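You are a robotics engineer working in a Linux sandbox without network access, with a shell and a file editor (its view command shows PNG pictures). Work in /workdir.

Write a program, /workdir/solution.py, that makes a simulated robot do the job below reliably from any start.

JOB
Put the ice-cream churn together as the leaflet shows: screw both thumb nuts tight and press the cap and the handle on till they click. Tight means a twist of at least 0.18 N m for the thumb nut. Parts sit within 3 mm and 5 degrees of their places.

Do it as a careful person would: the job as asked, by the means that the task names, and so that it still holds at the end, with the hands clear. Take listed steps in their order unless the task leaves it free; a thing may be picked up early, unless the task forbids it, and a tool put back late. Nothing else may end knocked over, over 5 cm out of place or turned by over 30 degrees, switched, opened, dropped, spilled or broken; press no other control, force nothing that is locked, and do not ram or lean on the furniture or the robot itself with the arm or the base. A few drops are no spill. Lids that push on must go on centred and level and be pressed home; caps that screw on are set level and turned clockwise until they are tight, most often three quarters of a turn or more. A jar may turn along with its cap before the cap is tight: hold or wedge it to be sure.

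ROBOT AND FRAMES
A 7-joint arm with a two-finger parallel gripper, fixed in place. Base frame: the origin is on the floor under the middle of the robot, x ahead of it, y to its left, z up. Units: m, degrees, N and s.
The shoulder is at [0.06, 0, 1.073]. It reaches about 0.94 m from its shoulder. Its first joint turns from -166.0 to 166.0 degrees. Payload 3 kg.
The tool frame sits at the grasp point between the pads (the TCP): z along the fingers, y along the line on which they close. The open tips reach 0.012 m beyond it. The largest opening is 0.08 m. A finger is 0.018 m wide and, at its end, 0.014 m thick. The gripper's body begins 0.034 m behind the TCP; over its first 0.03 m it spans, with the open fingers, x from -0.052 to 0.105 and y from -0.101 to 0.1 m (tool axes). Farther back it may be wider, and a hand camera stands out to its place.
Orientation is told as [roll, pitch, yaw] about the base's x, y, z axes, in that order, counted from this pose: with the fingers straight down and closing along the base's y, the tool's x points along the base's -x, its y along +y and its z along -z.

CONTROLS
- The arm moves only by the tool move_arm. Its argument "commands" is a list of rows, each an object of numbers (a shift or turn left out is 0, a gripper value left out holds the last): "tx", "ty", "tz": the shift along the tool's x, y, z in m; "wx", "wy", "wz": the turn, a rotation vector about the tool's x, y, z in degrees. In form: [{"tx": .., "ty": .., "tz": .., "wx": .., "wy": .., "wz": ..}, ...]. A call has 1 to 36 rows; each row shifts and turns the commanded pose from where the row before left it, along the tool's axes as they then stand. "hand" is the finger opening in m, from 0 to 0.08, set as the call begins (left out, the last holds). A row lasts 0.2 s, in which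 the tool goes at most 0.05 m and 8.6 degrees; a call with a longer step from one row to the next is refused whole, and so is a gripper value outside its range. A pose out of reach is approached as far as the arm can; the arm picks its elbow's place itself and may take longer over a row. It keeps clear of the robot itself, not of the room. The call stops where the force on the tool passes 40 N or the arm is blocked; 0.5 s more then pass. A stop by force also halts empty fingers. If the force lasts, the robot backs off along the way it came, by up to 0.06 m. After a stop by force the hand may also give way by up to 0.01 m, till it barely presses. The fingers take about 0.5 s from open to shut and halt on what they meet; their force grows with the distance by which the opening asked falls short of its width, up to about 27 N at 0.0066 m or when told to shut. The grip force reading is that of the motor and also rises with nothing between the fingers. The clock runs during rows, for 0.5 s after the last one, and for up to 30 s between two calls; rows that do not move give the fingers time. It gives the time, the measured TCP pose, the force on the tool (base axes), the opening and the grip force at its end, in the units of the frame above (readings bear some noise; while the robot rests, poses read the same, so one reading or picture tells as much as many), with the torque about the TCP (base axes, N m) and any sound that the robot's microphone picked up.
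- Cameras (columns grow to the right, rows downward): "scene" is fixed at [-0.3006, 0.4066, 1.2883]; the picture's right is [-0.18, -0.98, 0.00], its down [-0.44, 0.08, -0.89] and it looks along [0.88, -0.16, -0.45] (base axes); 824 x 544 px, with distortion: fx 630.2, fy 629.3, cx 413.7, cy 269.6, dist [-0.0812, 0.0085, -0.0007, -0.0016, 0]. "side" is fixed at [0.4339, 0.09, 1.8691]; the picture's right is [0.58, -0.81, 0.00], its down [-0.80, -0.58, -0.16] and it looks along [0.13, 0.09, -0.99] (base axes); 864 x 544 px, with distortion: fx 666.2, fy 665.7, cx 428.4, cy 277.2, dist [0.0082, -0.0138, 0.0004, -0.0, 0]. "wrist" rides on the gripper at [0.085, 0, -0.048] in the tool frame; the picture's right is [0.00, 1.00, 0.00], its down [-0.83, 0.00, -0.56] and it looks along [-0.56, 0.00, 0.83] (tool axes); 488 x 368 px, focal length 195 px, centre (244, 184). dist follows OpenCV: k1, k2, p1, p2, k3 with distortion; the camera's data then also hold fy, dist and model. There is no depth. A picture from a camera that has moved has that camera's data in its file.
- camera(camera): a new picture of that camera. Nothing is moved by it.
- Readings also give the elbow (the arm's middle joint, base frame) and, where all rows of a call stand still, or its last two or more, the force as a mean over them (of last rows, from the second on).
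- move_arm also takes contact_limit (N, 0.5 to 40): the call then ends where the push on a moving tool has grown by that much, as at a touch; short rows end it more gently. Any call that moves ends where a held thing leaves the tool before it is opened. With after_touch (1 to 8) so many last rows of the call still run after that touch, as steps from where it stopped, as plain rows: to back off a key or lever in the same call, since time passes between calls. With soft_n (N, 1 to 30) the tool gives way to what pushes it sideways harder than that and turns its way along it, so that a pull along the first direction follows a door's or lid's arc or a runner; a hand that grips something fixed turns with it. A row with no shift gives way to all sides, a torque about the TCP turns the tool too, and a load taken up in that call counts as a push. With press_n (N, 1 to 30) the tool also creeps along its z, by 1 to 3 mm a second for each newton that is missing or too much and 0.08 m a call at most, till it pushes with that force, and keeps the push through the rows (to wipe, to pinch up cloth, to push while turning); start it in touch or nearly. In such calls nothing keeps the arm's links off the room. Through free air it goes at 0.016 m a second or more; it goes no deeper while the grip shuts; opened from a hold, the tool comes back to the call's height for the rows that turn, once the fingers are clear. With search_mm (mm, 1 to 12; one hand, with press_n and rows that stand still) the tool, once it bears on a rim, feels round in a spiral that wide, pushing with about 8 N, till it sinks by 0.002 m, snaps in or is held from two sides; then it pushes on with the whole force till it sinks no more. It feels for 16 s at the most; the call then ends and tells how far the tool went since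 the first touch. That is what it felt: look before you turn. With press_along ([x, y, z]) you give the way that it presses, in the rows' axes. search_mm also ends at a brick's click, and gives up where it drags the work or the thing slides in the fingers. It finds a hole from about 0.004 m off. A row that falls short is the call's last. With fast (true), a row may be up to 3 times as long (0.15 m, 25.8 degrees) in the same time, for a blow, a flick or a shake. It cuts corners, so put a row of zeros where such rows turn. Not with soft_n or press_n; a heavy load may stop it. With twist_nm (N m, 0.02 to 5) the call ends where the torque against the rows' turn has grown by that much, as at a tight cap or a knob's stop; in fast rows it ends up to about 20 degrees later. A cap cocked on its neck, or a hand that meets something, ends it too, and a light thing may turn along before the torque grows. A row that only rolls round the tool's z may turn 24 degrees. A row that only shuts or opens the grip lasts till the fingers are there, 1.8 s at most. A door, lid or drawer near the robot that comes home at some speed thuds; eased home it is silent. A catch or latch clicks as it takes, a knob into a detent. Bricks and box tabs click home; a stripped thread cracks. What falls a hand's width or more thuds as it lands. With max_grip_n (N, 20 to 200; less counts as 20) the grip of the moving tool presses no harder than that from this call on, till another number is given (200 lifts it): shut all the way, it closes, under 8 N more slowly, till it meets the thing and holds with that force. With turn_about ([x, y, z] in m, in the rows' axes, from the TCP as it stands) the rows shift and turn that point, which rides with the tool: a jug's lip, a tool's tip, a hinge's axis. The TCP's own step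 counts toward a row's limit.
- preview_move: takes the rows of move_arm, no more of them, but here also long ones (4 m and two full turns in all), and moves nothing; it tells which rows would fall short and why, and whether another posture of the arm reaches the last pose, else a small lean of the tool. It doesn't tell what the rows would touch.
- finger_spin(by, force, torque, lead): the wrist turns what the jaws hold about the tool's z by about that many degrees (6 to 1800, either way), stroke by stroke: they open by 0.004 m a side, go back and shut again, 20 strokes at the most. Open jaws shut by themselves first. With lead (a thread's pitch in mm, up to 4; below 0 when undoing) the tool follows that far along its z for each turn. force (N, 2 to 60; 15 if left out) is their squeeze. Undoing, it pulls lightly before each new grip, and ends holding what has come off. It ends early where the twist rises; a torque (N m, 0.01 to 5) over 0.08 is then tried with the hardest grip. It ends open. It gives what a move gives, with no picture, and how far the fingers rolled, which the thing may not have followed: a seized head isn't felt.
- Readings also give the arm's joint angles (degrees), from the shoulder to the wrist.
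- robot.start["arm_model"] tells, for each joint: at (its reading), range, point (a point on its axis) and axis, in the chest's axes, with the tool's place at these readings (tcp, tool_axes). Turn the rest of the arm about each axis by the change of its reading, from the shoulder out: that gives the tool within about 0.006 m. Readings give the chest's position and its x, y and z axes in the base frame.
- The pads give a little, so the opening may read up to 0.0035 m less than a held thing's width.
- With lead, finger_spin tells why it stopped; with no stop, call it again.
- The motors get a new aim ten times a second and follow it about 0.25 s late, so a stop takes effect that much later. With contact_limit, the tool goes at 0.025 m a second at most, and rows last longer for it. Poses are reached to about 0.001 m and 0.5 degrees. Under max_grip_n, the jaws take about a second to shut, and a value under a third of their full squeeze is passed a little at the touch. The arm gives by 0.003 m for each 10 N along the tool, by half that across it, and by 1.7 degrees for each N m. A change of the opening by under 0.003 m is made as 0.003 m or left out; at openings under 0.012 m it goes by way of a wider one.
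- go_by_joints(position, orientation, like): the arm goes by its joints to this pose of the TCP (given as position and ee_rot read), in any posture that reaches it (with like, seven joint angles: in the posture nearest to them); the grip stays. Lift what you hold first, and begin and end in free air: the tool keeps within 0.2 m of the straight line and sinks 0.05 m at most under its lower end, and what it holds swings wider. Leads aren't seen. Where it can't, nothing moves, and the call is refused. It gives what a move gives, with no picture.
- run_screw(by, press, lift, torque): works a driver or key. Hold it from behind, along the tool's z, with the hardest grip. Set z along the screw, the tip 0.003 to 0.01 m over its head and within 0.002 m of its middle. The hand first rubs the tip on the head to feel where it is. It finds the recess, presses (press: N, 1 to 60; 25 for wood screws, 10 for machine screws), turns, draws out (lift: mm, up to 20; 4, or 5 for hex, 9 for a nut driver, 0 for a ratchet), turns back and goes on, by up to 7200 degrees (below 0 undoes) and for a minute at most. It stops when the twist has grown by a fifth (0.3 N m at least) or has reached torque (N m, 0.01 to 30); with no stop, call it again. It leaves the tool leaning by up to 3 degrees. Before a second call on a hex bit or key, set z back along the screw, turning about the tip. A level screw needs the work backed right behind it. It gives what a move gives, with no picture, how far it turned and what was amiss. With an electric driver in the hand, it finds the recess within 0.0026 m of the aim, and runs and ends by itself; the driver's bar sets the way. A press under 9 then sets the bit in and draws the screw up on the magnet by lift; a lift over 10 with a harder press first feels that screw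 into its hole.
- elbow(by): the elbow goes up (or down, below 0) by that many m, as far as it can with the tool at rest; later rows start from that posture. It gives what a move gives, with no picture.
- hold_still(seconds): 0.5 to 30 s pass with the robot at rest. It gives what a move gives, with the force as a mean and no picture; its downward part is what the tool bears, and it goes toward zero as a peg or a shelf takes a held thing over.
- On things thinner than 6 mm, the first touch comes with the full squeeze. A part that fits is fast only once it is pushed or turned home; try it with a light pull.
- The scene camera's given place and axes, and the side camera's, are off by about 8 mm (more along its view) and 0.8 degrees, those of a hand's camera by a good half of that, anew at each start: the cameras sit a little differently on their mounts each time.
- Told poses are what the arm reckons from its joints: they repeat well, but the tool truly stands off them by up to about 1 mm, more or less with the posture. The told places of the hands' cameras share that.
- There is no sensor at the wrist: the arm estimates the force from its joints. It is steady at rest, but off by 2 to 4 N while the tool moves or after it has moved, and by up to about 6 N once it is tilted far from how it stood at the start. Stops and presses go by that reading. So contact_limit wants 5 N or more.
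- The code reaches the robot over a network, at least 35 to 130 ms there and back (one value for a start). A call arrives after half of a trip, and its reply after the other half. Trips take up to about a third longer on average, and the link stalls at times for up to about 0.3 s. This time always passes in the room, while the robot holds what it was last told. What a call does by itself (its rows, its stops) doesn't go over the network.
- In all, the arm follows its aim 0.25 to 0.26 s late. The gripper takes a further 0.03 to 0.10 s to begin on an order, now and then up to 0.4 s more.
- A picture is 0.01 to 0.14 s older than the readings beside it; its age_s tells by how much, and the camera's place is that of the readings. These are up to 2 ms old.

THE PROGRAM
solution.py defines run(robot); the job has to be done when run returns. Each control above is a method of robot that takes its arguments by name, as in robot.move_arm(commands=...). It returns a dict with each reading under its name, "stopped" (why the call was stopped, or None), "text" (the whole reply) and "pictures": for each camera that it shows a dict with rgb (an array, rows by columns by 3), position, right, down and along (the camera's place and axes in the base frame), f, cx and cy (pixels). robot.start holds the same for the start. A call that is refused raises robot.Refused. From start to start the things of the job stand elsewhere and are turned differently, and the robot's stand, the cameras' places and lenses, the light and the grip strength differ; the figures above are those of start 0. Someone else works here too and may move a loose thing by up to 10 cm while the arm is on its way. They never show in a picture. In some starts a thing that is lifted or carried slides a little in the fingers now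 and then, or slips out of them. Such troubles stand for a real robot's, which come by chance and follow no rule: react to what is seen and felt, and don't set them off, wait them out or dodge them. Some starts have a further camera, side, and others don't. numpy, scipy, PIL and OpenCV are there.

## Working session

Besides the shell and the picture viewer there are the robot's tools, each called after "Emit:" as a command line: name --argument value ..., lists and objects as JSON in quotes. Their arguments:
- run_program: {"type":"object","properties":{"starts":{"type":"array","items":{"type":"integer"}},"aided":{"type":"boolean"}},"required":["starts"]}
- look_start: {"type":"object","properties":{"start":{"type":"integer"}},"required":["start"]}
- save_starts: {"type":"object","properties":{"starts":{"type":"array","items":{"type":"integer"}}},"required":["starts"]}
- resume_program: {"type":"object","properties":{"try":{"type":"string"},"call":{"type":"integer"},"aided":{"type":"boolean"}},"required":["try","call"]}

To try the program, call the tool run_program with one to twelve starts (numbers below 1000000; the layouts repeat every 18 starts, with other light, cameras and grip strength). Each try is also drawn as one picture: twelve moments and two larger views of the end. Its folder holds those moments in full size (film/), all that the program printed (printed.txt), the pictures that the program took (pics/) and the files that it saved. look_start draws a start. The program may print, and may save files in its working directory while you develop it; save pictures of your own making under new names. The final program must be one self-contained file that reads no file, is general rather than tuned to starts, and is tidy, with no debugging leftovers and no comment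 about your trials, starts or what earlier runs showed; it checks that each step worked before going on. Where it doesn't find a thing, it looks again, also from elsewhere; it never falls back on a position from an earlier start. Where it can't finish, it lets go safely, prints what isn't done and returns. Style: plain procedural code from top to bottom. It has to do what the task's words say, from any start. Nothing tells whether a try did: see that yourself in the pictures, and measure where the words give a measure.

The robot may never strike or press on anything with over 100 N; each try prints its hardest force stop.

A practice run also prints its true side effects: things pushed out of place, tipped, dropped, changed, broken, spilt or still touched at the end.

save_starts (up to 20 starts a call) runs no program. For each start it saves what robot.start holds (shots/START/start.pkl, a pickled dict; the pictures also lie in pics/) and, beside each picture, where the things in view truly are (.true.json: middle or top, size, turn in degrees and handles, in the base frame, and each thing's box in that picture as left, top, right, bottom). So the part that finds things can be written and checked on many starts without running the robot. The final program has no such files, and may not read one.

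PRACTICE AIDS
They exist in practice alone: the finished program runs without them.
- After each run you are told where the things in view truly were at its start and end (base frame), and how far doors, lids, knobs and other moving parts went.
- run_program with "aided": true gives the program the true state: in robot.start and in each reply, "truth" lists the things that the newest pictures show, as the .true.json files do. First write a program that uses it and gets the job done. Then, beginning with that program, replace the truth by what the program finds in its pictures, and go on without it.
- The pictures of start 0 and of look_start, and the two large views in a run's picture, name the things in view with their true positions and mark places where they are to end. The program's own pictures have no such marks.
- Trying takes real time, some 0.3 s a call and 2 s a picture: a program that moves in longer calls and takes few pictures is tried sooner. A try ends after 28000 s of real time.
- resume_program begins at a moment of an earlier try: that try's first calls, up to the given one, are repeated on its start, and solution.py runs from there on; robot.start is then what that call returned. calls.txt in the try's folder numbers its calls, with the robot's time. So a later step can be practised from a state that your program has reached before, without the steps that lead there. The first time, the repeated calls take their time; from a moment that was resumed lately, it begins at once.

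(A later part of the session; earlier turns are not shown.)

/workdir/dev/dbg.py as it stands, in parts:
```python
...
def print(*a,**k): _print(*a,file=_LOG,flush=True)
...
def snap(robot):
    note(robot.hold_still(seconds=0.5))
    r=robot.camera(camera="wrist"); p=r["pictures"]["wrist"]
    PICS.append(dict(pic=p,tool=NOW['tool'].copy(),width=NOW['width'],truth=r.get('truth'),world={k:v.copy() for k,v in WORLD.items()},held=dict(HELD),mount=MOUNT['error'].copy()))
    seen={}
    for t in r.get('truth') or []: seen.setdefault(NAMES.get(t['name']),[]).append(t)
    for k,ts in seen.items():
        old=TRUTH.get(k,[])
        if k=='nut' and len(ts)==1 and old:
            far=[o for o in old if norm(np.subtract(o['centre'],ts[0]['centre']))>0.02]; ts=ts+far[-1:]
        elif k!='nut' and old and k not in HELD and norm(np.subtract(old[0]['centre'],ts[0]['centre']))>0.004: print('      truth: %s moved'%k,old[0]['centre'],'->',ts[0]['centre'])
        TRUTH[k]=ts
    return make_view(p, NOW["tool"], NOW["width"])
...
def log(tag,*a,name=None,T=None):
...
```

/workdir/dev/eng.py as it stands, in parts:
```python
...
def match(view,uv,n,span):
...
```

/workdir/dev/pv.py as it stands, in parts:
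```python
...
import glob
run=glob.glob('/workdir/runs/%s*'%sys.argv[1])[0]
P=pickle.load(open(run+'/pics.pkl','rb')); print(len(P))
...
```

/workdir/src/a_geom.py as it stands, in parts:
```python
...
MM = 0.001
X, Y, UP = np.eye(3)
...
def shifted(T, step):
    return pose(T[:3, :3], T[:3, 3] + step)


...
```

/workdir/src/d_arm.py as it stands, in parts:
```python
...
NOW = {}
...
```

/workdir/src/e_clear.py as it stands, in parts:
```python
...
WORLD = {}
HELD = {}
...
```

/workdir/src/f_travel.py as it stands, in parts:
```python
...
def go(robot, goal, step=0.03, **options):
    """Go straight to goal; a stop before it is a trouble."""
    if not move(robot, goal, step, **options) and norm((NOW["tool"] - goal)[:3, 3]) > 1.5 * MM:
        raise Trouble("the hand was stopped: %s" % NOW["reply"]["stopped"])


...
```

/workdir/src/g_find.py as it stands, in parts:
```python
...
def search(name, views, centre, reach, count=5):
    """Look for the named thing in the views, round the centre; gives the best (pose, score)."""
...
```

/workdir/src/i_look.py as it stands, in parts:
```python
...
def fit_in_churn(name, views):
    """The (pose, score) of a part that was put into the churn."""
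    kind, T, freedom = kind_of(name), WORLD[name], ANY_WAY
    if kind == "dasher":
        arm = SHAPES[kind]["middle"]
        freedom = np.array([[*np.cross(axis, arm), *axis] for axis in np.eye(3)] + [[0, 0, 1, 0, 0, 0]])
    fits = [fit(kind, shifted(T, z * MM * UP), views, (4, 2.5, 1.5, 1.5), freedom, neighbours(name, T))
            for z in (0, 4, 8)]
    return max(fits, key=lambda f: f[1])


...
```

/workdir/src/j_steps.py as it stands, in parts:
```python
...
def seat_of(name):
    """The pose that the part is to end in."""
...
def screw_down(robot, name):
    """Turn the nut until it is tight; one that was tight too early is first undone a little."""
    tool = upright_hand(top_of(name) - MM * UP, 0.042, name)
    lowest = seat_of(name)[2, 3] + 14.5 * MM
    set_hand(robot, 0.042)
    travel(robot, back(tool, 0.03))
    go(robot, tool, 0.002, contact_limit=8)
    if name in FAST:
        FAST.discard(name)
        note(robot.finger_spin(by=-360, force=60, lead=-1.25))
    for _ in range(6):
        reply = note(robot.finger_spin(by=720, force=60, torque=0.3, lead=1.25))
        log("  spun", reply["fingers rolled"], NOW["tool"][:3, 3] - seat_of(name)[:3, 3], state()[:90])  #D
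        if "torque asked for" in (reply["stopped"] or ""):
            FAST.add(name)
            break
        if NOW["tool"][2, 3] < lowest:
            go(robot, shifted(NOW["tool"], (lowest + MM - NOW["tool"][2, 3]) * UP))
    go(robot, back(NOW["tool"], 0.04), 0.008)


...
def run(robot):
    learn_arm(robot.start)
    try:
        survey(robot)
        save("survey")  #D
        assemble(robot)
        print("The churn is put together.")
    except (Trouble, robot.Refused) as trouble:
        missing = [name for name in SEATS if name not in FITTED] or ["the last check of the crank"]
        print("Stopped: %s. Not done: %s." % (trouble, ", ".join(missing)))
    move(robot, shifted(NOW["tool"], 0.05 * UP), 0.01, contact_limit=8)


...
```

Emit:
run_program --starts '[36,37,38,39,40,41,42,44,45,47,48,50]' --aided true

```text
start 36: the program ran to its end; ended at 1165 s after 585 calls; force stops 0; side effects: none; picture: runs/025_start36/film.png
truly, at the start (base frame, m): churn tub middle [0.593, 0.269, 0.829], turned -52.0 degrees; churn can middle [0.465, 0.113, 0.796], turned 50.0 degrees; churn dasher middle [0.359, 0.503, 0.843], turned -47.0 degrees; can lid middle [0.272, 0.351, 0.764], turned 12.0 degrees; churn bridge middle [0.82, 0.071, 0.756], turned 141.0 degrees; white bush middle [0.804, -0.008, 0.76], turned -49.0 degrees; red crank middle [0.749, -0.145, 0.758], turned 33.0 degrees; thumb nut middle [0.687, 0.058, 0.758], turned -90.0 degrees; thumb nut middle [0.673, 0.121, 0.758], turned -165.0 degrees; shaft cap middle [0.88, 0.109, 0.748], turned -40.0 degrees; crank handle middle [0.668, 0.005, 0.762], turned -34.0 degrees; dasher board middle [0.335, 0.419, 0.752], turned -47.0 degrees
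truly, at the end (base frame, m): churn tub middle [0.594, 0.264, 0.829], turned -54.0 degrees; churn can middle [0.595, 0.264, 0.81], turned 123.0 degrees; churn dasher middle [0.595, 0.264, 0.851], turned -54.0 degrees; can lid middle [0.595, 0.264, 0.872], turned -8.0 degrees; churn bridge middle [0.594, 0.263, 0.898], turned -54.0 degrees; white bush middle [0.804, -0.008, 0.76], turned -49.0 degrees; red crank middle [0.749, -0.145, 0.758], turned 33.0 degrees; thumb nut middle [0.687, 0.058, 0.758], turned -90.0 degrees; thumb nut middle [0.652, 0.185, 0.912], turned -131.0 degrees; shaft cap middle [0.88, 0.109, 0.748], turned -40.0 degrees; crank handle middle [0.684, -0.059, 0.762], turned 113.0 degrees; crank board middle [0.735, 0.025, 0.75], turned -49.0 degrees; leaflet middle [0.812, 0.478, 0.873], turned -43.0 degrees

start 37: the program ran to its end; ended at 1029 s after 533 calls; force stops 0; side effects: none; picture: runs/025_start37/film.png
truly, at the start (base frame, m): churn tub middle [0.581, 0.334, 0.829], turned -51.0 degrees; churn can middle [0.458, 0.203, 0.796], turned -146.0 degrees; churn dasher middle [0.372, 0.582, 0.843], turned -46.0 degrees; can lid middle [0.361, 0.432, 0.764], turned 32.0 degrees; churn bridge middle [0.906, 0.114, 0.756], turned -21.0 degrees; white bush middle [0.813, 0.071, 0.76], turned -45.0 degrees; red crank middle [0.701, 0.018, 0.765], turned -136.0 degrees; thumb nut middle [0.678, 0.217, 0.752], turned 15.0 degrees; thumb nut middle [0.513, 0.129, 0.748], turned 148.0 degrees; shaft cap middle [0.589, 0.145, 0.748], turned 162.0 degrees; crank handle middle [0.838, -0.045, 0.752], turned -119.0 degrees
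truly, at the end (base frame, m): churn tub middle [0.581, 0.331, 0.829], turned -51.0 degrees; churn can middle [0.582, 0.331, 0.81], turned 121.0 degrees; churn dasher middle [0.582, 0.33, 0.851], turned -51.0 degrees; can lid middle [0.583, 0.33, 0.872], turned 0.0 degrees; churn bridge middle [0.582, 0.332, 0.898], turned -51.0 degrees; white bush middle [0.813, 0.071, 0.76], turned -45.0 degrees; red crank middle [0.701, 0.018, 0.765], turned -136.0 degrees; thumb nut middle [0.678, 0.217, 0.752], turned 15.0 degrees; thumb nut middle [0.643, 0.255, 0.912], turned -18.0 degrees; shaft cap middle [0.589, 0.145, 0.748], turned 162.0 degrees; crank handle middle [0.838, -0.045, 0.752], turned -119.0 degrees; crank board middle [0.742, 0.099, 0.75], turned -45.0 degrees; leaflet middle [0.79, 0.573, 0.873], turned -42.0 degrees

start 38: the program ran to its end; ended at 1095 s after 545 calls; force stops 0; side effects: none; picture: runs/025_start38/film.png
truly, at the start (base frame, m): churn tub middle [0.558, 0.469, 0.829], turned -48.0 degrees; churn can middle [0.316, 0.39, 0.796], turned -143.0 degrees; churn dasher middle [0.337, 0.667, 0.843], turned -52.0 degrees; can lid middle [0.155, 0.609, 0.761], turned -8.0 degrees; churn bridge middle [0.774, 0.266, 0.756], turned -47.0 degrees; white bush middle [0.774, 0.17, 0.76], turned -47.0 degrees; red crank middle [0.655, 0.093, 0.765], turned -87.0 degrees; thumb nut middle [0.501, 0.228, 0.748], turned 28.0 degrees; thumb nut middle [0.55, 0.187, 0.758], turned -77.0 degrees; shaft cap middle [0.667, 0.282, 0.758], turned 61.0 degrees; crank handle middle [0.602, 0.161, 0.762], turned -119.0 degrees
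truly, at the end (base frame, m): churn tub middle [0.56, 0.467, 0.829], turned -46.0 degrees; churn can middle [0.561, 0.467, 0.81], turned 99.0 degrees; churn dasher middle [0.562, 0.466, 0.851], turned -46.0 degrees; can lid middle [0.562, 0.467, 0.872], turned 116.0 degrees; churn bridge middle [0.561, 0.467, 0.898], turned -46.0 degrees; white bush middle [0.775, 0.17, 0.76], turned -47.0 degrees; red crank middle [0.655, 0.093, 0.765], turned -87.0 degrees; thumb nut middle [0.501, 0.228, 0.748], turned 28.0 degrees; thumb nut middle [0.628, 0.396, 0.912], turned 127.0 degrees; shaft cap middle [0.667, 0.282, 0.758], turned 61.0 degrees; crank handle middle [0.602, 0.162, 0.762], turned -119.0 degrees; crank board middle [0.705, 0.201, 0.75], turned -47.0 degrees; leaflet middle [0.748, 0.667, 0.873], turned -30.0 degrees

start 39: the program ran to its end; ended at 2037 s after 878 calls; force stops 0; side effects: none; picture: runs/025_start39/film.png
truly, at the start (base frame, m): churn tub middle [0.607, 0.279, 0.829], turned -50.0 degrees; churn can middle [0.506, 0.15, 0.796], turned -133.0 degrees; churn dasher middle [0.394, 0.556, 0.843], turned -39.0 degrees; can lid middle [0.526, 0.541, 0.762], turned -33.0 degrees; churn bridge middle [0.793, 0.206, 0.756], turned -122.0 degrees; white bush middle [0.849, 0.035, 0.76], turned -45.0 degrees; red crank middle [0.82, 0.101, 0.765], turned 4.0 degrees; thumb nut middle [0.929, 0.153, 0.748], turned -167.0 degrees; thumb nut middle [0.83, -0.066, 0.753], turned 51.0 degrees; shaft cap middle [0.773, -0.098, 0.758], turned 55.0 degrees; crank handle middle [0.874, 0.173, 0.757], turned 13.0 degrees
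truly, at the end (base frame, m): churn tub middle [0.607, 0.279, 0.829], turned -50.0 degrees; churn can middle [0.607, 0.279, 0.81], turned 56.0 degrees; churn dasher middle [0.607, 0.28, 0.851], turned -50.0 degrees; can lid middle [0.608, 0.279, 0.872], turned -34.0 degrees; churn bridge middle [0.607, 0.279, 0.898], turned -51.0 degrees; white bush middle [0.849, 0.035, 0.76], turned -45.0 degrees; red crank middle [0.82, 0.101, 0.765], turned 4.0 degrees; thumb nut middle [0.929, 0.153, 0.748], turned -167.0 degrees; thumb nut middle [0.83, -0.066, 0.753], turned 51.0 degrees; shaft cap middle [0.773, -0.098, 0.758], turned 55.0 degrees; crank handle middle [0.874, 0.173, 0.757], turned 13.0 degrees; leaflet middle [0.849, 0.515, 0.873], turned -36.0 degrees; dasher board middle [0.382, 0.47, 0.752], turned -39.0 degrees

start 40: the program ran to its end; ended at 1130 s after 620 calls; force stops 0; side effects: none; picture: runs/025_start40/film.png
truly, at the start (base frame, m): churn tub middle [0.478, 0.341, 0.829], turned -51.0 degrees; churn can middle [0.215, 0.418, 0.806], turned 109.0 degrees; churn dasher middle [0.224, 0.587, 0.843], turned -40.0 degrees; can lid middle [0.042, 0.519, 0.761], turned 49.0 degrees; churn bridge middle [0.689, 0.192, 0.756], turned -60.0 degrees; white bush middle [0.672, 0.071, 0.76], turned -45.0 degrees; red crank middle [0.272, 0.274, 0.755], turned 135.0 degrees; thumb nut middle [0.462, 0.144, 0.75], turned 83.0 degrees; thumb nut middle [0.4, 0.051, 0.748], turned -72.0 degrees; shaft cap middle [0.516, -0.069, 0.75], turned -55.0 degrees; crank handle middle [0.47, 0.007, 0.752], turned -169.0 degrees; crank board middle [0.601, 0.099, 0.75], turned -45.0 degrees
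truly, at the end (base frame, m): churn tub middle [0.478, 0.338, 0.829], turned -51.0 degrees; churn can middle [0.478, 0.338, 0.81], turned 70.0 degrees; churn dasher middle [0.478, 0.339, 0.851], turned -50.0 degrees; can lid middle [0.478, 0.338, 0.872], turned 119.0 degrees; churn bridge middle [0.478, 0.337, 0.898], turned -51.0 degrees; white bush middle [0.672, 0.071, 0.76], turned -45.0 degrees; red crank middle [0.272, 0.274, 0.755], turned 135.0 degrees; thumb nut middle [0.539, 0.261, 0.912], turned -95.0 degrees; thumb nut middle [0.4, 0.051, 0.748], turned -72.0 degrees; shaft cap middle [0.516, -0.069, 0.75], turned -55.0 degrees; crank handle middle [0.47, 0.007, 0.752], turned -169.0 degrees; crank board middle [0.601, 0.099, 0.75], turned -45.0 degrees; leaflet middle [0.7, 0.547, 0.873], turned -43.0 degrees

start 41: the program ran to its end; ended at 1042 s after 534 calls; force stops 0; side effects: none; picture: runs/025_start41/film.png
truly, at the start (base frame, m): churn tub middle [0.541, 0.335, 0.829], turned -46.0 degrees; churn can middle [0.308, 0.402, 0.806], turned -42.0 degrees; churn dasher middle [0.289, 0.591, 0.843], turned -38.0 degrees; can lid middle [0.143, 0.501, 0.763], turned -122.0 degrees; churn bridge middle [0.739, 0.166, 0.756], turned -45.0 degrees; white bush middle [0.742, 0.071, 0.76], turned -45.0 degrees; red crank middle [0.631, -0.003, 0.765], turned 139.0 degrees; thumb nut middle [0.724, -0.033, 0.75], turned -56.0 degrees; thumb nut middle [0.607, 0.09, 0.758], turned 138.0 degrees; shaft cap middle [0.491, 0.066, 0.748], turned 165.0 degrees; crank handle middle [0.827, 0.15, 0.756], turned 17.0 degrees
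truly, at the end (base frame, m): churn tub middle [0.542, 0.332, 0.829], turned -45.0 degrees; churn can middle [0.542, 0.333, 0.81], turned -94.0 degrees; churn dasher middle [0.543, 0.333, 0.851], turned -45.0 degrees; can lid middle [0.543, 0.332, 0.872], turned -57.0 degrees; churn bridge middle [0.543, 0.332, 0.898], turned 135.0 degrees; white bush middle [0.742, 0.071, 0.76], turned -45.0 degrees; red crank middle [0.631, -0.003, 0.765], turned 139.0 degrees; thumb nut middle [0.724, -0.033, 0.75], turned -56.0 degrees; thumb nut middle [0.611, 0.264, 0.912], turned -87.0 degrees; shaft cap middle [0.491, 0.066, 0.748], turned 165.0 degrees; crank handle middle [0.827, 0.15, 0.756], turned 17.0 degrees; crank board middle [0.672, 0.099, 0.75], turned -45.0 degrees; leaflet middle [0.742, 0.558, 0.873], turned -37.0 degrees

start 42: the program ran to its end; ended at 1049 s after 530 calls; force stops 0; side effects: none; picture: runs/025_start42/film.png
truly, at the start (base frame, m): churn tub middle [0.551, 0.487, 0.829], turned -40.0 degrees; churn can middle [0.369, 0.372, 0.796], turned 169.0 degrees; churn dasher middle [0.315, 0.723, 0.843], turned -49.0 degrees; can lid middle [0.189, 0.579, 0.764], turned -141.0 degrees; churn bridge middle [0.841, 0.192, 0.746], turned -141.0 degrees; white bush middle [0.742, 0.212, 0.76], turned -45.0 degrees; red crank middle [0.466, 0.278, 0.755], turned -35.0 degrees; thumb nut middle [0.676, 0.14, 0.758], turned 167.0 degrees; thumb nut middle [0.585, 0.272, 0.758], turned 57.0 degrees; shaft cap middle [0.621, 0.153, 0.758], turned 26.0 degrees; crank handle middle [0.642, 0.106, 0.762], turned 80.0 degrees; dasher board middle [0.287, 0.64, 0.752], turned -49.0 degrees
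truly, at the end (base frame, m): churn tub middle [0.552, 0.485, 0.829], turned -39.0 degrees; churn can middle [0.553, 0.486, 0.81], turned 81.0 degrees; churn dasher middle [0.553, 0.486, 0.851], turned -39.0 degrees; can lid middle [0.553, 0.487, 0.872], turned -71.0 degrees; churn bridge middle [0.553, 0.485, 0.898], turned -39.0 degrees; white bush middle [0.742, 0.212, 0.76], turned -45.0 degrees; red crank middle [0.466, 0.278, 0.755], turned -35.0 degrees; thumb nut middle [0.628, 0.423, 0.912], turned -77.0 degrees; thumb nut middle [0.585, 0.272, 0.758], turned 57.0 degrees; shaft cap middle [0.621, 0.153, 0.758], turned 26.0 degrees; crank handle middle [0.642, 0.106, 0.762], turned 80.0 degrees; crank board middle [0.672, 0.24, 0.75], turned -45.0 degrees; leaflet middle [0.715, 0.692, 0.873], turned -56.0 degrees

start 44: the program ran to its end; ended at 1052 s after 550 calls; force stops 0; side effects: none; picture: runs/025_start44/film.png
truly, at the start (base frame, m): churn tub middle [0.545, 0.344, 0.829], turned -48.0 degrees; churn can middle [0.466, 0.573, 0.796], turned 132.0 degrees; churn dasher middle [0.313, 0.545, 0.843], turned -47.0 degrees; can lid middle [0.314, 0.262, 0.754], turned 141.0 degrees; churn bridge middle [0.821, 0.187, 0.753], turned 51.0 degrees; white bush middle [0.731, 0.075, 0.76], turned -44.0 degrees; red crank middle [0.765, 0.313, 0.755], turned -47.0 degrees; thumb nut middle [0.516, 0.155, 0.754], turned 43.0 degrees; thumb nut middle [0.629, -0.046, 0.758], turned 111.0 degrees; shaft cap middle [0.575, -0.038, 0.748], turned -119.0 degrees; crank handle middle [0.445, 0.126, 0.752], turned -32.0 degrees; crank board middle [0.66, 0.102, 0.75], turned -44.0 degrees
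truly, at the end (base frame, m): churn tub middle [0.545, 0.341, 0.829], turned -48.0 degrees; churn can middle [0.546, 0.34, 0.81], turned 157.0 degrees; churn dasher middle [0.545, 0.341, 0.851], turned -48.0 degrees; can lid middle [0.546, 0.34, 0.872], turned 155.0 degrees; churn bridge middle [0.546, 0.341, 0.898], turned 132.0 degrees; white bush middle [0.731, 0.075, 0.76], turned -44.0 degrees; red crank middle [0.765, 0.313, 0.755], turned -47.0 degrees; thumb nut middle [0.516, 0.155, 0.754], turned 43.0 degrees; thumb nut middle [0.61, 0.268, 0.912], turned 22.0 degrees; shaft cap middle [0.575, -0.038, 0.748], turned -119.0 degrees; crank handle middle [0.445, 0.126, 0.752], turned -32.0 degrees; crank board middle [0.66, 0.102, 0.75], turned -44.0 degrees; leaflet middle [0.758, 0.561, 0.873], turned -40.0 degrees

start 45: the program ran to its end; ended at 1583 s after 821 calls; force stops 0; side effects: none; picture: runs/025_start45/film.png
truly, at the start (base frame, m): churn tub middle [0.562, 0.382, 0.829], turned -56.0 degrees; churn can middle [0.383, 0.296, 0.796], turned 23.0 degrees; churn dasher middle [0.336, 0.634, 0.843], turned -39.0 degrees; can lid middle [0.196, 0.619, 0.761], turned -45.0 degrees; churn bridge middle [0.774, 0.202, 0.756], turned -45.0 degrees; white bush middle [0.778, 0.106, 0.76], turned -45.0 degrees; red crank middle [0.765, -0.056, 0.755], turned 90.0 degrees; thumb nut middle [0.865, 0.211, 0.748], turned 168.0 degrees; thumb nut middle [0.486, 0.163, 0.748], turned -76.0 degrees; shaft cap middle [0.429, 0.187, 0.748], turned -92.0 degrees; crank handle middle [0.552, 0.175, 0.752], turned -14.0 degrees
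truly, at the end (base frame, m): churn tub middle [0.562, 0.382, 0.829], turned -56.0 degrees; churn can middle [0.563, 0.382, 0.81], turned 98.0 degrees; churn dasher middle [0.563, 0.382, 0.851], turned -55.0 degrees; can lid middle [0.203, 0.615, 0.761], turned 133.0 degrees; churn bridge middle [0.774, 0.202, 0.756], turned -45.0 degrees; white bush middle [0.778, 0.106, 0.76], turned -45.0 degrees; red crank middle [0.765, -0.056, 0.755], turned 90.0 degrees; thumb nut middle [0.865, 0.211, 0.748], turned 168.0 degrees; thumb nut middle [0.486, 0.163, 0.748], turned -76.0 degrees; shaft cap middle [0.429, 0.187, 0.748], turned -92.0 degrees; crank handle middle [0.552, 0.175, 0.752], turned -14.0 degrees; dasher board middle [0.324, 0.547, 0.752], turned -39.0 degrees

start 47: the program ran to its end; ended at 1052 s after 537 calls; force stops 0; side effects: none; picture: runs/025_start47/film.png
truly, at the start (base frame, m): churn tub middle [0.486, 0.314, 0.829], turned -43.0 degrees; churn can middle [0.265, 0.39, 0.806], turned -42.0 degrees; churn dasher middle [0.246, 0.514, 0.843], turned -42.0 degrees; can lid middle [0.31, 0.207, 0.754], turned -159.0 degrees; churn bridge middle [0.753, 0.184, 0.746], turned 119.0 degrees; white bush middle [0.683, 0.029, 0.76], turned -42.0 degrees; red crank middle [0.426, 0.081, 0.755], turned -83.0 degrees; thumb nut middle [0.494, -0.032, 0.75], turned 134.0 degrees; thumb nut middle [0.776, -0.005, 0.748], turned -33.0 degrees; shaft cap middle [0.709, -0.103, 0.748], turned -113.0 degrees; crank handle middle [0.58, 0.185, 0.762], turned -134.0 degrees; crank board middle [0.611, 0.053, 0.75], turned -42.0 degrees
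truly, at the end (base frame, m): churn tub middle [0.487, 0.312, 0.829], turned -43.0 degrees; churn can middle [0.488, 0.313, 0.81], turned -26.0 degrees; churn dasher middle [0.487, 0.313, 0.851], turned -43.0 degrees; can lid middle [0.488, 0.313, 0.872], turned 126.0 degrees; churn bridge middle [0.487, 0.313, 0.898], turned -43.0 degrees; white bush middle [0.683, 0.029, 0.76], turned -42.0 degrees; red crank middle [0.426, 0.081, 0.755], turned -83.0 degrees; thumb nut middle [0.559, 0.246, 0.912], turned -163.0 degrees; thumb nut middle [0.776, -0.005, 0.748], turned -33.0 degrees; shaft cap middle [0.709, -0.103, 0.748], turned -113.0 degrees; crank handle middle [0.581, 0.186, 0.762], turned -134.0 degrees; crank board middle [0.611, 0.053, 0.75], turned -42.0 degrees; leaflet middle [0.708, 0.523, 0.873], turned -54.0 degrees

start 48: the program ran to its end; ended at 1068 s after 541 calls; force stops 0; side effects: none; picture: runs/025_start48/film.png
truly, at the start (base frame, m): churn tub middle [0.509, 0.31, 0.829], turned -47.0 degrees; churn can middle [0.213, 0.266, 0.803], turned 49.0 degrees; churn dasher middle [0.271, 0.536, 0.843], turned -50.0 degrees; can lid middle [0.085, 0.474, 0.761], turned -140.0 degrees; churn bridge middle [0.844, 0.158, 0.746], turned 123.0 degrees; white bush middle [0.707, 0.035, 0.76], turned -45.0 degrees; red crank middle [0.578, -0.101, 0.755], turned -47.0 degrees; thumb nut middle [0.299, 0.182, 0.748], turned 170.0 degrees; thumb nut middle [0.757, -0.005, 0.754], turned 43.0 degrees; shaft cap middle [0.421, 0.112, 0.748], turned 48.0 degrees; crank handle middle [0.415, 0.061, 0.752], turned -83.0 degrees; dasher board middle [0.242, 0.453, 0.752], turned -50.0 degrees
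truly, at the end (base frame, m): churn tub middle [0.508, 0.307, 0.829], turned -48.0 degrees; churn can middle [0.508, 0.308, 0.81], turned 97.0 degrees; churn dasher middle [0.509, 0.307, 0.851], turned -48.0 degrees; can lid middle [0.509, 0.308, 0.872], turned -76.0 degrees; churn bridge middle [0.508, 0.308, 0.898], turned 132.0 degrees; white bush middle [0.707, 0.035, 0.76], turned -45.0 degrees; red crank middle [0.578, -0.101, 0.755], turned -47.0 degrees; thumb nut middle [0.573, 0.234, 0.912], turned -168.0 degrees; thumb nut middle [0.757, -0.005, 0.754], turned 43.0 degrees; shaft cap middle [0.421, 0.112, 0.748], turned 48.0 degrees; crank handle middle [0.415, 0.061, 0.752], turned -83.0 degrees; crank board middle [0.636, 0.064, 0.75], turned -45.0 degrees; leaflet middle [0.731, 0.522, 0.873], turned -52.0 degrees

start 50: the program ran to its end; ended at 1080 s after 548 calls; force stops 0; side effects: none; picture: runs/025_start50/film.png
truly, at the start (base frame, m): churn tub middle [0.549, 0.274, 0.829], turned -52.0 degrees; churn can middle [0.455, 0.502, 0.802], turned -45.0 degrees; churn dasher middle [0.346, 0.505, 0.843], turned -54.0 degrees; can lid middle [0.239, 0.294, 0.761], turned 56.0 degrees; churn bridge middle [0.797, 0.141, 0.756], turned -39.0 degrees; white bush middle [0.778, 0.035, 0.76], turned -45.0 degrees; red crank middle [0.75, -0.115, 0.76], turned 101.0 degrees; thumb nut middle [0.357, 0.231, 0.748], turned -68.0 degrees; thumb nut middle [0.725, 0.009, 0.758], turned 162.0 degrees; shaft cap middle [0.559, -0.01, 0.748], turned -172.0 degrees; crank handle middle [0.785, -0.019, 0.762], turned 114.0 degrees; dasher board middle [0.312, 0.424, 0.752], turned -54.0 degrees
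truly, at the end (base frame, m): churn tub middle [0.547, 0.27, 0.829], turned -53.0 degrees; churn can middle [0.548, 0.269, 0.81], turned -135.0 degrees; churn dasher middle [0.547, 0.269, 0.851], turned -54.0 degrees; can lid middle [0.547, 0.269, 0.872], turned 47.0 degrees; churn bridge middle [0.548, 0.27, 0.898], turned -53.0 degrees; white bush middle [0.778, 0.035, 0.76], turned -45.0 degrees; red crank middle [0.75, -0.115, 0.76], turned 101.0 degrees; thumb nut middle [0.606, 0.192, 0.912], turned 149.0 degrees; thumb nut middle [0.725, 0.009, 0.758], turned 162.0 degrees; shaft cap middle [0.559, -0.01, 0.748], turned -172.0 degrees; crank handle middle [0.785, -0.019, 0.762], turned 114.0 degrees; crank board middle [0.707, 0.063, 0.75], turned -45.0 degrees; leaflet middle [0.779, 0.522, 0.873], turned -47.0 degrees
```

```bash
cd /workdir; grep -A8 "torque asked" runs/025_start42/log.txt | cut -c1-170; for s in 36 37 38 39 40 41 42 44 45 47 48 50; do echo == $s; grep -E "SLIPPED|carry:|trying again|Stopped|moved|restanding|Traceback" -B0 runs/025_start$s/log.txt | grep -v "could not be measured" | cut -c1-150 | uniq -c | head -12; done
```

```text
[717 c196 p60]   spun  11.00 [ 0.1 -2.  15.7] F[1.3, -1.9, -0.7] w41.7 the twist at the wrist rose to the torque asked for ['fingers rol
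[735 c197 p63] tub tub 0.54 [550.8 486.1 739.1] t0.0 h0 y-40.2 | err [-0.2  0.1 -1.3] true t0 y-40.0
[735 c198 p63] measured nut 1 0.30 [625.6 423.6 913.9] t3.4 h-42 y-67.4 | err [-0.1  0.2  9.8] true t0 y-78.0
[735 c198 p63]   off seat  nut 1 [ 0.2  0.4 10.7] 3.36 -27.25
[735 c198 p63] plan  nut 1 0.00 [626.1 423.  927.5] t176.6 h138 y137.6 -> [625.7 422.9 923.8] t180.0 h0 y139.8 [-0.   0.  13.7] goal tilt 0
[740 c198 p64]   before  0.30 [-0.1 -0.1  0. ]
[746 c198 p64]   shut  [-0.1 -0.2 -0.4] F[0.4, -0.3, 0.7] w26.5  
[750 c198 p64]   carry:  it could not be taken F[-0.8, 0.2, -0.9] w43.7  
nut 1: it could not be taken; trying again
== 36
      1       truth: can moved [0.594, 0.268, 0.919] -> [0.594, 0.269, 0.81]
      1 --
      1       truth: dasher moved [0.595, 0.267, 0.97] -> [0.594, 0.269, 0.851]
      1 --
      1 [347 c191 p39]   SLIPPED 
      1 --
      1       truth: lid moved [0.594, 0.269, 0.966] -> [0.595, 0.269, 0.872]
      1 --
      1 [430 c195 p48]   SLIPPED 
      1 --
      1 [437 c196 p49]   SLIPPED 
      1 --
== 37
      1       truth: can moved [0.58, 0.335, 0.92] -> [0.582, 0.334, 0.81]
      1 --
      1       truth: dasher moved [0.582, 0.333, 0.97] -> [0.582, 0.333, 0.851]
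      1 --
      1       truth: lid moved [0.582, 0.334, 0.967] -> [0.582, 0.333, 0.872]
      1 --
      1       truth: bridge moved [0.58, 0.334, 0.96] -> [0.581, 0.335, 0.898]
      1 --
      1 [742 c215 p64]   carry:  it could not be taken F[-0.1, 0.8, -0.3] w43.4  
      1 nut 1: it could not be taken; trying again
      1 --
      1 [775 c216 p68]   carry:  it could not be taken F[-0.5, 0.5, 0.4] w43.7  
== 38
      1       truth: can moved [0.559, 0.47, 0.92] -> [0.559, 0.469, 0.81]
      1 --
      1 [275 c171 p32]   SLIPPED 
      1 --
      1 [372 c186 p42]   SLIPPED 
      1 --
      1 [439 c191 p50]   SLIPPED 
      1 --
      1 [772 c202 p68]   carry:  it could not be taken F[-0.3, 3.1, -0.8] w43.7  
      1 nut 1: it could not be taken; trying again
      1 --
      1 [808 c204 p72]   carry:  it could not be taken F[-2.8, 2.0, -1.6] w44.0  
== 39
      1 [114 c170 p18] restanding 
      1 can: the can can't be taken where it lies; trying again
      1 --
      1       truth: can moved [0.607, 0.279, 0.919] -> [0.606, 0.279, 0.81]
      1 --
      1       truth: dasher moved [0.606, 0.279, 0.97] -> [0.607, 0.28, 0.851]
      1 --
      1 [406 c320 p44]   carry:  the arm was stopped on its way F[-2.7, 0.5, -1.8] w31.1  
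      1 lid: a pose is out of reach; trying again
      1 --
      1       truth: lid moved [0.526, 0.541, 0.801] -> [0.527, 0.541, 0.761]
      1 --
== 40
      1 [129 c156 p20]   carry:  the arm was stopped on its way F[3.6, -0.7, 0.4] w0.0 the held thing left the tool; the commanded pose is now the measured o 
      1 can: the arm was stopped on its way; trying again
      1 --
      1       truth: can moved [0.216, 0.419, 0.845] -> [0.216, 0.419, 0.806]
      1 --
      1 [242 c173 p38]   carry:  it slipped out of the fingers F[-0.1, 1.0, 1.8] w0.0  
      1 can: it slipped out of the fingers; trying again
      1 --
      1       truth: dasher moved [0.478, 0.34, 0.97] -> [0.478, 0.342, 0.851]
      1 --
      1       truth: None moved [0.286, 0.583, 0.49] -> [0.23, 0.64, 0.49]
      1 --
== 41
      1       truth: can moved [0.542, 0.334, 0.919] -> [0.542, 0.335, 0.81]
      1 --
      1       truth: dasher moved [0.543, 0.336, 0.97] -> [0.542, 0.335, 0.851]
      1 --
      1       truth: lid moved [0.541, 0.335, 0.967] -> [0.541, 0.334, 0.872]
      1 --
      1 [429 c191 p48]   SLIPPED 
      1 --
      1       truth: bridge moved [0.542, 0.333, 0.959] -> [0.542, 0.334, 0.898]
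      1 --
      1 [737 c200 p65]   carry:  it could not be taken F[-1.3, 1.3, 2.6] w43.5  
      1 nut 1: it could not be taken; trying again
== 42
      1       truth: can moved [0.551, 0.487, 0.92] -> [0.552, 0.488, 0.81]
      1 --
      1       truth: dasher moved [0.552, 0.488, 0.971] -> [0.552, 0.487, 0.851]
      1 --
      1 [328 c182 p38]   SLIPPED 
      1 --
      1       truth: lid moved [0.552, 0.489, 0.966] -> [0.552, 0.488, 0.872]
      1 --
      1       truth: bridge moved [0.552, 0.488, 0.959] -> [0.552, 0.487, 0.898]
      1 --
      1 [750 c198 p64]   carry:  it could not be taken F[-0.8, 0.2, -0.9] w43.7  
      1 nut 1: it could not be taken; trying again
== 44
      1       truth: can moved [0.546, 0.345, 0.92] -> [0.546, 0.344, 0.81]
      1 --
      1 [228 c178 p30]   SLIPPED 
      1 --
      1 [252 c182 p34]   SLIPPED 
      1 --
      1       truth: dasher moved [0.544, 0.346, 0.939] -> [0.545, 0.344, 0.851]
      1 --
      1       truth: lid moved [0.546, 0.344, 0.967] -> [0.546, 0.343, 0.872]
      1 --
      1       truth: bridge moved [0.545, 0.344, 0.96] -> [0.545, 0.344, 0.898]
      1 --
== 45
      1 [150 c168 p21]   SLIPPED 
      1 --
      1       truth: can moved [0.562, 0.382, 0.92] -> [0.563, 0.382, 0.81]
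      1 --
      1 [253 c177 p31]   SLIPPED 
      1 --
      1 [285 c180 p33]   SLIPPED 
      1 --
      1 [323 c187 p39]   SLIPPED 
      1 --
      1 [392 c198 p47]   carry:  the arm was stopped on its way F[-2.2, -2.0, -2.9] w31.2  
      1 --
== 47
      1       truth: can moved [0.486, 0.316, 0.919] -> [0.487, 0.315, 0.81]
      1 --
      1       truth: dasher moved [0.486, 0.315, 0.971] -> [0.486, 0.315, 0.851]
      1 --
      1 [343 c195 p38]   SLIPPED 
      1 --
      1 [351 c196 p39]   SLIPPED 
      1 --
      1       truth: lid moved [0.486, 0.315, 0.968] -> [0.486, 0.315, 0.872]
      1 --
      1       truth: bridge moved [0.486, 0.315, 0.959] -> [0.486, 0.315, 0.898]
      1 --
== 48
      1       truth: can moved [0.51, 0.31, 0.92] -> [0.509, 0.311, 0.81]
      1 --
      1       truth: dasher moved [0.509, 0.309, 0.97] -> [0.509, 0.31, 0.851]
      1 --
      1       truth: lid moved [0.509, 0.31, 0.968] -> [0.508, 0.311, 0.872]
      1 --
      1       truth: bridge moved [0.51, 0.309, 0.96] -> [0.509, 0.31, 0.898]
      1 --
      1 [766 c209 p64]   carry:  it could not be taken F[-0.3, 0.6, -0.1] w43.9  
      1 nut 1: it could not be taken; trying again
      1 --
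      1 [803 c210 p68]   carry:  it could not be taken F[-0.2, 2.3, 0.9] w43.9  
== 50
      1       truth: can moved [0.549, 0.275, 0.92] -> [0.549, 0.273, 0.81]
      1 --
      1 [238 c173 p30]   SLIPPED 
      1 --
      1       truth: dasher moved [0.548, 0.273, 0.969] -> [0.549, 0.273, 0.851]
      1 --
      1       truth: lid moved [0.548, 0.274, 0.967] -> [0.549, 0.273, 0.872]
      1 --
      1       truth: bridge moved [0.549, 0.273, 0.959] -> [0.548, 0.274, 0.898]
      1 --
      1 [780 c212 p67]   carry:  it could not be taken F[-0.7, -0.8, 1.1] w43.9  
      1 nut 1: it could not be taken; trying again
```

```bash
cd /workdir; python3 - <<'E'
def sub(f,a,b):
    s=open(f).read(); assert a in s,(f,a); open(f,'w').write(s.replace(a,b,1))
sub('dev/dbg.py',"elif k!='nut' and old and k not in HELD and norm","elif k and k!='nut' and old and k not in HELD and ts[0]['centre'][2]>old[0]['centre'][2]-0.015 and norm")
sub('src/i_look.py',"for z in (0, 4, 8)]","for z in (0, 4, 8, -4, -8)]")
sub('src/j_steps.py','''            go(robot, shifted(NOW["tool"], (lowest + MM - NOW["tool"][2, 3]) * UP))
''','''            go(robot, shifted(NOW["tool"], (lowest + MM - NOW["tool"][2, 3]) * UP))
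    WORLD[name] = seat_of(name)
''')
E
cat > dev/ev.py <<'E'
# ev.py RUN [pattern-to-skip]: compact list of unusual events per start
import sys,glob,re
for d in sorted(glob.glob('/workdir/runs/%s*'%sys.argv[1])):
    L=open(d+'/log.txt').read().split('\n'); cur=''; out=[]; done=[]
    for i,l in enumerate(L):
        t=re.match(r'\[(\d+) c\d+ p(\d+)\]',l); tag='%s/p%s'%t.groups() if t else ''
        m=re.search(r'\] plan  (\w+( \d)?)',l)
        if m: cur=m.group(1)
        if 'SLIPPED' in l:
            m=re.search(r'hand (\S+) slid (\S+) swung (\S+).*?(err \[.*?\] true t\d+|$)',L[i-1]); out.append('%s %s slip s%s %smm %s° %s'%(tag,cur,*m.groups()[:3],re.sub(r' +',' ',m.group(4))))
        elif 'carry:' in l: out.append('%s %s %s'%(tag,cur,re.sub(r'F\[.*?\]','',l.split('carry:')[1].strip())[:70]))
        elif 'trying again' in l and not any('carry:' in x for x in L[max(0,i-40):i] if not 'trying' in x and L[i-1]==x): out.append(l[:80].replace('; trying again',''))
        elif 'truth:' in l and 'moved' in l and not 'None' in l:
            a,b=[eval(x) for x in re.findall(r'\[.*?\]',l)]
            if b[2]>a[2]-.015: out.append(l.strip()[7:])
        elif 'restanding' in l: out.append(tag+' restand')
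        elif re.search(r'lowered  [1-9]',l) and not re.search(r'lowered  ',L[i+1]+L[i+2]): out.append('%s %s nudges %s'%(tag,cur,l.split('lowered')[1][:24]))
        elif 'Stopped' in l or 'Error' in l or 'put together' in l: out.append(l[:110])
    o=[]
    for x in out:
        if len(sys.argv)>2 and re.search(sys.argv[2],x): continue
        key=re.sub(r'^\d+/p\d+ ','',x)
        if any(key==re.sub(r'^\d+/p\d+ ','',y) for y in o[-2:]) and 'slip' not in x: continue
        o.append(x)
    print(d.split('start')[1],':',' | '.join(o))
E
python3 dev/ev.py 025 "nut 1.*(taken|measured)|Stopped"
```

```text
36 : 347/p39 lid 5 slip s0.48 -1.4mm -0.5° err [-1.2 -0.4 0.6] true t0 | 430/p48 bridge 2 slip s0.46 -1.6mm -1.5° err [-0.3 -0.1 0.4] true t1 | 437/p49 bridge 2 slip s0.43 3.8mm 0.0° err [-0.2 1.2 1.2] true t2 | 531/p58 nut 1 the arm was stopped on its way  w0.0 the held thing left the tool; the | handle moved [0.667, 0.003, 0.762] -> [0.684, -0.059, 0.762]
37 : 
38 : 274/p31 dasher 0 nudges   1 [ 0.7 -0.7  6.2] F[- | 275/p32 dasher 0 slip s0.37 5.4mm -0.4° err [ 0.7 -0.1 5.8] true t0 | 372/p42 lid 5 slip s0.55 4.5mm -0.3° err [0.2 0.5 6.6] true t0 | 439/p50 bridge 2 slip s0.39 -1.4mm 0.8° err [ 0. -0.2 0.8] true t0
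39 : 114/p18 restand | can: the can can't be taken where it lies | 406/p44 lid 5 the arm was stopped on its way  w31.1 | 996/p115 restand | 1029/p117 bridge 6 slip s0.29 -1.0mm -3.4° err [ 0.5 -0.8 1.3] true t1 | 1038/p118 bridge 6 slip s0.23 1.5mm -0.2° err [-0.1 0.8 0.3] true t12 | 1147/p131 restand
40 : 129/p20 can 0 the arm was stopped on its way  w0.0 the held thing left the tool; the | 242/p38 can 0 it slipped out of the fingers  w0.0 | 409/p56 lid 7 slip s0.52 2.2mm -0.8° err [ 0.3 -0.3 2.6] true t0 | 603/p79 nut 1 nudges   4 [-0.3 -0.1  0.4] F[1
41 : 429/p48 bridge 2 slip s0.38 0.5mm -3.7° err [-0.3 0.3 3.9] true t4
42 : 328/p38 lid 6 slip s0.34 -2.3mm -0.7° err [ 0.2 -0.5 -0.5] true t0
44 : 228/p30 dasher 0 slip s0.42 -0.2mm 3.0° err [-0.7 0.1 0.4] true t0 | 251/p33 dasher 0 nudges   2 [ 1.4 -0.7 88.7] F[- | 252/p34 dasher 0 slip s0.43 -0.5mm -2.9° err [ 3. -3. 0.4] true t3 | 275/p34 dasher 0 nudges   3 [-0.2  0.7  1.3] F[-
45 : 150/p21 can 0 slip s0.39 2.8mm 0.3° err [ 0.1 -1.4 3.3] true t0 | 253/p31 dasher 0 slip s0.53 5.6mm 0.0° err [ 0.7 -0.7 5.7] true t0 | 285/p33 dasher 0 slip s0.30 -2.0mm 0.6° err [ 0.6 -0. 6.6] true t0 | 322/p38 dasher 0 nudges   6 [ 1.  -0.1  9.3] F[- | 323/p39 dasher 0 slip s0.44 9.2mm -0.5° err [ 0.6 -0.7 8.8] true t0 | 392/p47 lid 6 the arm was stopped on its way  w31.2 | lid: the arm was stopped on its way | 830/p91 lid 6 slip s0.52 5.6mm 2.0° err [ 2. -0.7 5.3] true t6 | 830/p91 lid 6 the arm was stopped on its way  w30.9 | lid: the arm was stopped on its way | 932/p100 lid 6 the arm was stopped on its way  w31.2 | 1132/p118 lid 6 the arm was stopped on its way  w30.9 | lid: the arm was stopped on its way | 1340/p136 lid 6 it slipped out of the fingers  w0.0 | 1462/p152 lid 6 the arm was stopped on its way  w31.2 | lid: the arm was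 stopped on its way | 1566/p161 lid 6 slip s0.54 11.9mm -0.3° err [ 0.6 -0.2 11.9] true t7 | 1566/p161 lid 6 the arm was stopped on its way  w30.6 | lid: it slipped out of the fingers
47 : 343/p38 lid 6 slip s0.42 -1.2mm -2.6° err [-1. 0.2 0.8] true t1 | 351/p39 lid 6 slip s0.48 1.8mm 0.4° err [-0.5 0.7 1.3] true t2
48 : 
50 : 238/p30 dasher 0 slip s0.54 3.0mm -0.9° err [-2.1 -1.1 3.7] true t1 | 546/p60 nut 1 nudges   2 [0.8 0.3 1.1] F[0.2,
```

```bash
cd /workdir; grep -n "plan  lid" -A4 runs/025_start45/log.txt | head -6 | cut -c1-200; grep -n -i "refus" runs/025_start45/calls.txt | head -3 | cut -c1-300;  grep -n -i "refus" runs/025_start39/calls.txt | head -3| cut -c1-300; grep -E "plan|measured|restand|trying" runs/025_start39/log.txt | cut -c1-190 | uniq | head -40
```

```text
66:[365 c197 p45] plan  lid 6.40 [199.8 616.2 776. ] t147.0 h141 y141.2 -> [558.7 378.5 887.3] t140.0 h34 y34.5 [-14.1   0.   25.9] goal tilt 0
67-[380 c197 p46]   before  0.71 [ 0.3 -0.   0. ]
68-[387 c197 p46]   shut  [-0.1 -0.7  0.6] F[-1.2, -2.6, -1.0] w31.2  
69-[392 c198 p47]   in hand 0.51 slid 0.8 swung 0.2  w31.2 believed | err [0.8 0.2 0.6] true t7 y-45.0
70-[392 c198 p47]   carry:  the arm was stopped on its way F[-2.2, -2.0, -2.9] w31.2  
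--
[114 c170 p18] measured can 0.46 [507.1 149.2 853.6] t180.0 h31 y-112.9 | err [ 1.  -0.8  1.6] true t0 y-133.0
[114 c170 p18] restanding 
can: the can can't be taken where it lies; trying again
[165 c294 p21] measured can 0.44 [507.2 149.  741.1] t0.1 h119 y-142.4 | err [ 1.1 -1.   1.1] true t0 y-133.0
[185 c295 p24] plan  can 0.00 [466.4 126.2 848.1] t179.9 h-61 y-60.5 -> [643.4 307.8 861.9] t180.0 h0 y129.5 [ -0.  -46.7 107. ] goal tilt 0
[258 c298 p30] measured can 0.57 [607.2 278.2 755.1] t0.1 h176 y-11.8 | err [ 1.2 -0.8  1.1] true t0 y56.0
[278 c303 p33] measured dasher 0.38 [395.1 556.1 751.1] t0.1 h-155 y-38.9 | err [1.  0.  0.6] true t0 y-39.0
[278 c303 p33] plan  dasher 0.20 [394.8 556.  923.6] t179.9 h25 y51.1 -> [607.1 278.2 931.4] t180.0 h0 y39.6 [  0.    0.  172.5] goal tilt 0
[355 c307 p39] measured dasher 0.34 [608.1 280.4 759. ] t0.5 h-119 y-49.9 | err [ 0.6 -0.4  0.4] true t0 y-50.0
[377 c310 p42] measured lid 0.42 [524.7 538.7 749. ] t8.2 h42 y-84.1 | err [ 0.2 -1.   1.4] true t8 y-33.0
[377 c319 p42] plan  lid 5.70 [523.5 537.6 778.4] t148.2 h42 y41.6 -> [602.5 274.5 888.3] t140.0 h39 y39.5 [-14.1   0.   25.9] goal tilt 0
lid: a pose is out of reach; trying again
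[489 c341 p55] measured lid 0.45 [526.2 539.2 748.9] t8.1 h41 y-146.0 | err [ 0.8 -0.5  2.3] true t8 y-33.0
[507 c344 p58] measured can 0.65 [607.4 278.6 755.3] t0.0 h93 y1.1 | err [ 0.5 -0.4  1.3] true t0 y56.0
[507 c352 p58] plan  lid 5.80 [525.  538.1 778.3] t148.1 h41 y40.9 -> [603.  275.  888.3] t140.0 h39 y39.5 [-14.1   0.   25.9] goal tilt 0
lid: a pose is out of reach; trying again
[621 c375 p71] measured lid 0.44 [526.3 539.  748.9] t8.1 h42 y134.0 | err [ 0.8 -0.6  2.3] true t8 y-33.0
[639 c377 p74] measured can 0.65 [607.4 278.7 755.6] t0.1 h99 y10.2 | err [ 0.4 -0.2  1.6] true t0 y56.0
[639 c384 p74] plan  lid 5.80 [525.  537.9 778.3] t148.1 h42 y41.5 -> [602.9 275.2 888.3] t140.0 h39 y39.5 [-14.1   0.   25.9] goal tilt 0
lid: a pose is out of reach; trying again
[747 c402 p87] measured lid 0.43 [526.2 539.3 749.1] t8.2 h41 y-161.2 | err [ 0.8 -0.4  2.4] true t8 y-33.0
[764 c404 p90] measured can 0.51 [607.4 279.  755.2] t0.1 h-7 y28.2 | err [0.5 0.  1.2] true t0 y56.0
[764 c412 p90] plan  lid 5.80 [525.  538.2 778.5] t148.2 h41 y40.9 -> [603.  275.3 888.3] t140.0 h39 y39.5 [-14.1   0.   25.9] goal tilt 0
lid: a pose is out of reach; trying again
[873 c431 p103] measured lid 0.43 [526.3 538.4 748.9] t8.0 h40 y43.3 | err [ 0.9 -0.3  2.3] true t8 y-33.0
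[890 c434 p106] measured can 0.49 [607.8 278.7 755.2] t0.1 h157 y24.8 | err [ 0.7 -0.2  1.2] true t0 y56.0
[890 c443 p106] plan  lid 5.80 [525.  537.4 778.4] t148.0 h40 y39.6 -> [603.1 275.1 888.3] t140.0 h39 y39.5 [-14.1   0.   25.9] goal tilt 0
[973 c448 p112] measured lid 0.54 [608.1 278.5 859.8] t0.1 h-39 y-137.4 | err [ 0.1 -0.6  2.3] true t0 y-34.0
[996 c450 p115] measured bridge 0.47 [793.3 204.6 751.2] t0.3 h147 y-121.5 | err [ 0.3 -1.4  1.2] true t0 y-122.0
[996 c455 p115] restanding 
[996 c462 p115] plan  bridge 6.00 [806.  222.  767.4] t164.7 h108 y-121.5 -> [361.3 467.  767.1] t170.0 h180 y-0.0 [23.9 -0.  12.4] goal tilt 0
[1067 c466 p122] measured bridge 0.42 [383.1 466.7 751.1] t0.0 h-114 y-1.5 | err [ 0.  -0.3  1.1] true t0 y-1.0
[1067 c466 p122] plan  bridge 2.50 [418.  465.8 764.1] t180.0 h66 y178.5 -> [629.6 251.2 905.8] t180.0 h0 y129.3 [35.  0. 13.] goal tilt 0
[1127 c470 p128] measured bridge 0.56 [607.6 278.  893.4] t0.3 h-136 y-50.7 | err [ 0.6 -1.   1.4] true t0 y-51.0
[1147 c474 p131] measured nut 1 0.47 [928.8 151.  741.3] t1.8 h20 y-39.3 | err [ 0.1 -1.9  1.3] true t0 y-167.0
[1147 c490 p131] restanding 
nut 1: the nut 1 can't be taken where it lies; trying again
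[1199 c579 p134] measured nut 1 0.47 [929.3 150.7 741. ] t2.0 h56 y120.9 | err [ 0.5 -2.   1. ] true t0 y-167.0
[1222 c599 p137] restanding 
nut 1: the nut 1 can't be taken where it lies; trying again
```

```bash
cd /workdir; grep -B3 -A5 "held thing left" runs/025_start36/log.txt | cut -c1-170 | head -12; grep -B4 "slipped out" runs/025_start40/log.txt | cut -c1-170 | head -6; python3 - <<'E'
import pickle,sys
sys.path.insert(0,'dev')
E
awk '$2+0>520 && $2+0<533' runs/025_start36/calls.txt; awk '$2+0>386 && $2+0<395' runs/025_start45/calls.txt;  awk '$2+0>398 && $2+0<408' runs/025_start39/calls.txt
```

```text
[514 c203 p57]   before  0.72 [-0.1 -0.1  0. ]
[521 c203 p57]   shut  [0.1 0.  0.2] F[-0.6, 1.2, 1.7] w26.6  
[525 c204 p58]   in hand 0.64 slid -0.0 swung 0.4  w26.6 believed | err [ 0.2 -1.   0.9] true t0 y-165.0
[531 c204 p58]   carry:  the arm was stopped on its way F[-1.1, 3.0, 1.8] w0.0 the held thing left the tool; the commanded pose is now the measured o ['heard: thud', 'sto
nut 1: the arm was stopped on its way; trying again
[531 c204 p58] TROUBLE  F[-1.1, 3.0, 1.8] w0.0 the held thing left the tool; the commanded pose is now the measured o ['heard: thud', 'stopped: the held thing left the to
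      truth: handle moved [0.667, 0.003, 0.762] -> [0.684, -0.059, 0.762]
[567 c218 p66] find again nut 1 0.52 [638.4  26.2 749.8] t0.5 h-129 y59.1 | err [ 0.4 -0.9 -0.2] true t0 y102.0
[597 c220 p69] measured nut 1 0.49 [638.3  26.  750.4] t0.4 h158 y139.2 | err [ 0.2 -0.9  0.4] true t0 y102.0
[625 c224 p72] tub tub 0.60 [593.4 268.6 739.8] t0.0 h0 y-52.2 | err [ 0.4 -0.4 -0.6] true t0 y-52.0
[625 c224 p72]   off seat  nut 1 [ -15.3 -165.1 -153.4] 0.42 -168.62
[229 c172 p36]   in hand 0.35 slid -0.0 swung -0.0  w3.0 believed | err [ 0.1 -0.8 -0.1] true t0 y111.0
[236 c173 p37]   in hand 0.27 slid -0.2 swung -0.1  w3.0 believed | err [-0.  -0.7 -0.3] true t0 y71.0
[236 c173 p37]   hover tub  0.48 [ 0.1 -0.2  0. ] | err [ 0.3 -0.1 -0.8] true t0 y-51.0
[241 c173 p37]   lowered  0 [-0.9 -0.5 89. ] F[-0.2, 0.9, 1.8] w0.0 stopped in row 22: the held thing left the tool; the commanded pose is ['heard: thud']
[242 c173 p38]   carry:  it slipped out of the fingers F[-0.1, 1.0, 1.8] w0.0  
can: it slipped out of the fingers; trying again
275 520.9 s move_arm
276 522.8 s move_arm
277 524.2 s move_arm
278 525.3 s hold_still
279 525.5 s camera
280 527.5 s move_arm
281 530.7 s go_by_joints
282 532.7 s move_arm
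209 387.1 s move_arm
210 388.9 s move_arm
211 390.4 s move_arm
212 391.5 s hold_still
213 391.7 s camera
195 399.9 s move_arm
196 401.4 s move_arm
197 403.2 s move_arm
198 404.6 s move_arm
199 405.7 s hold_still
200 405.9 s camera
```

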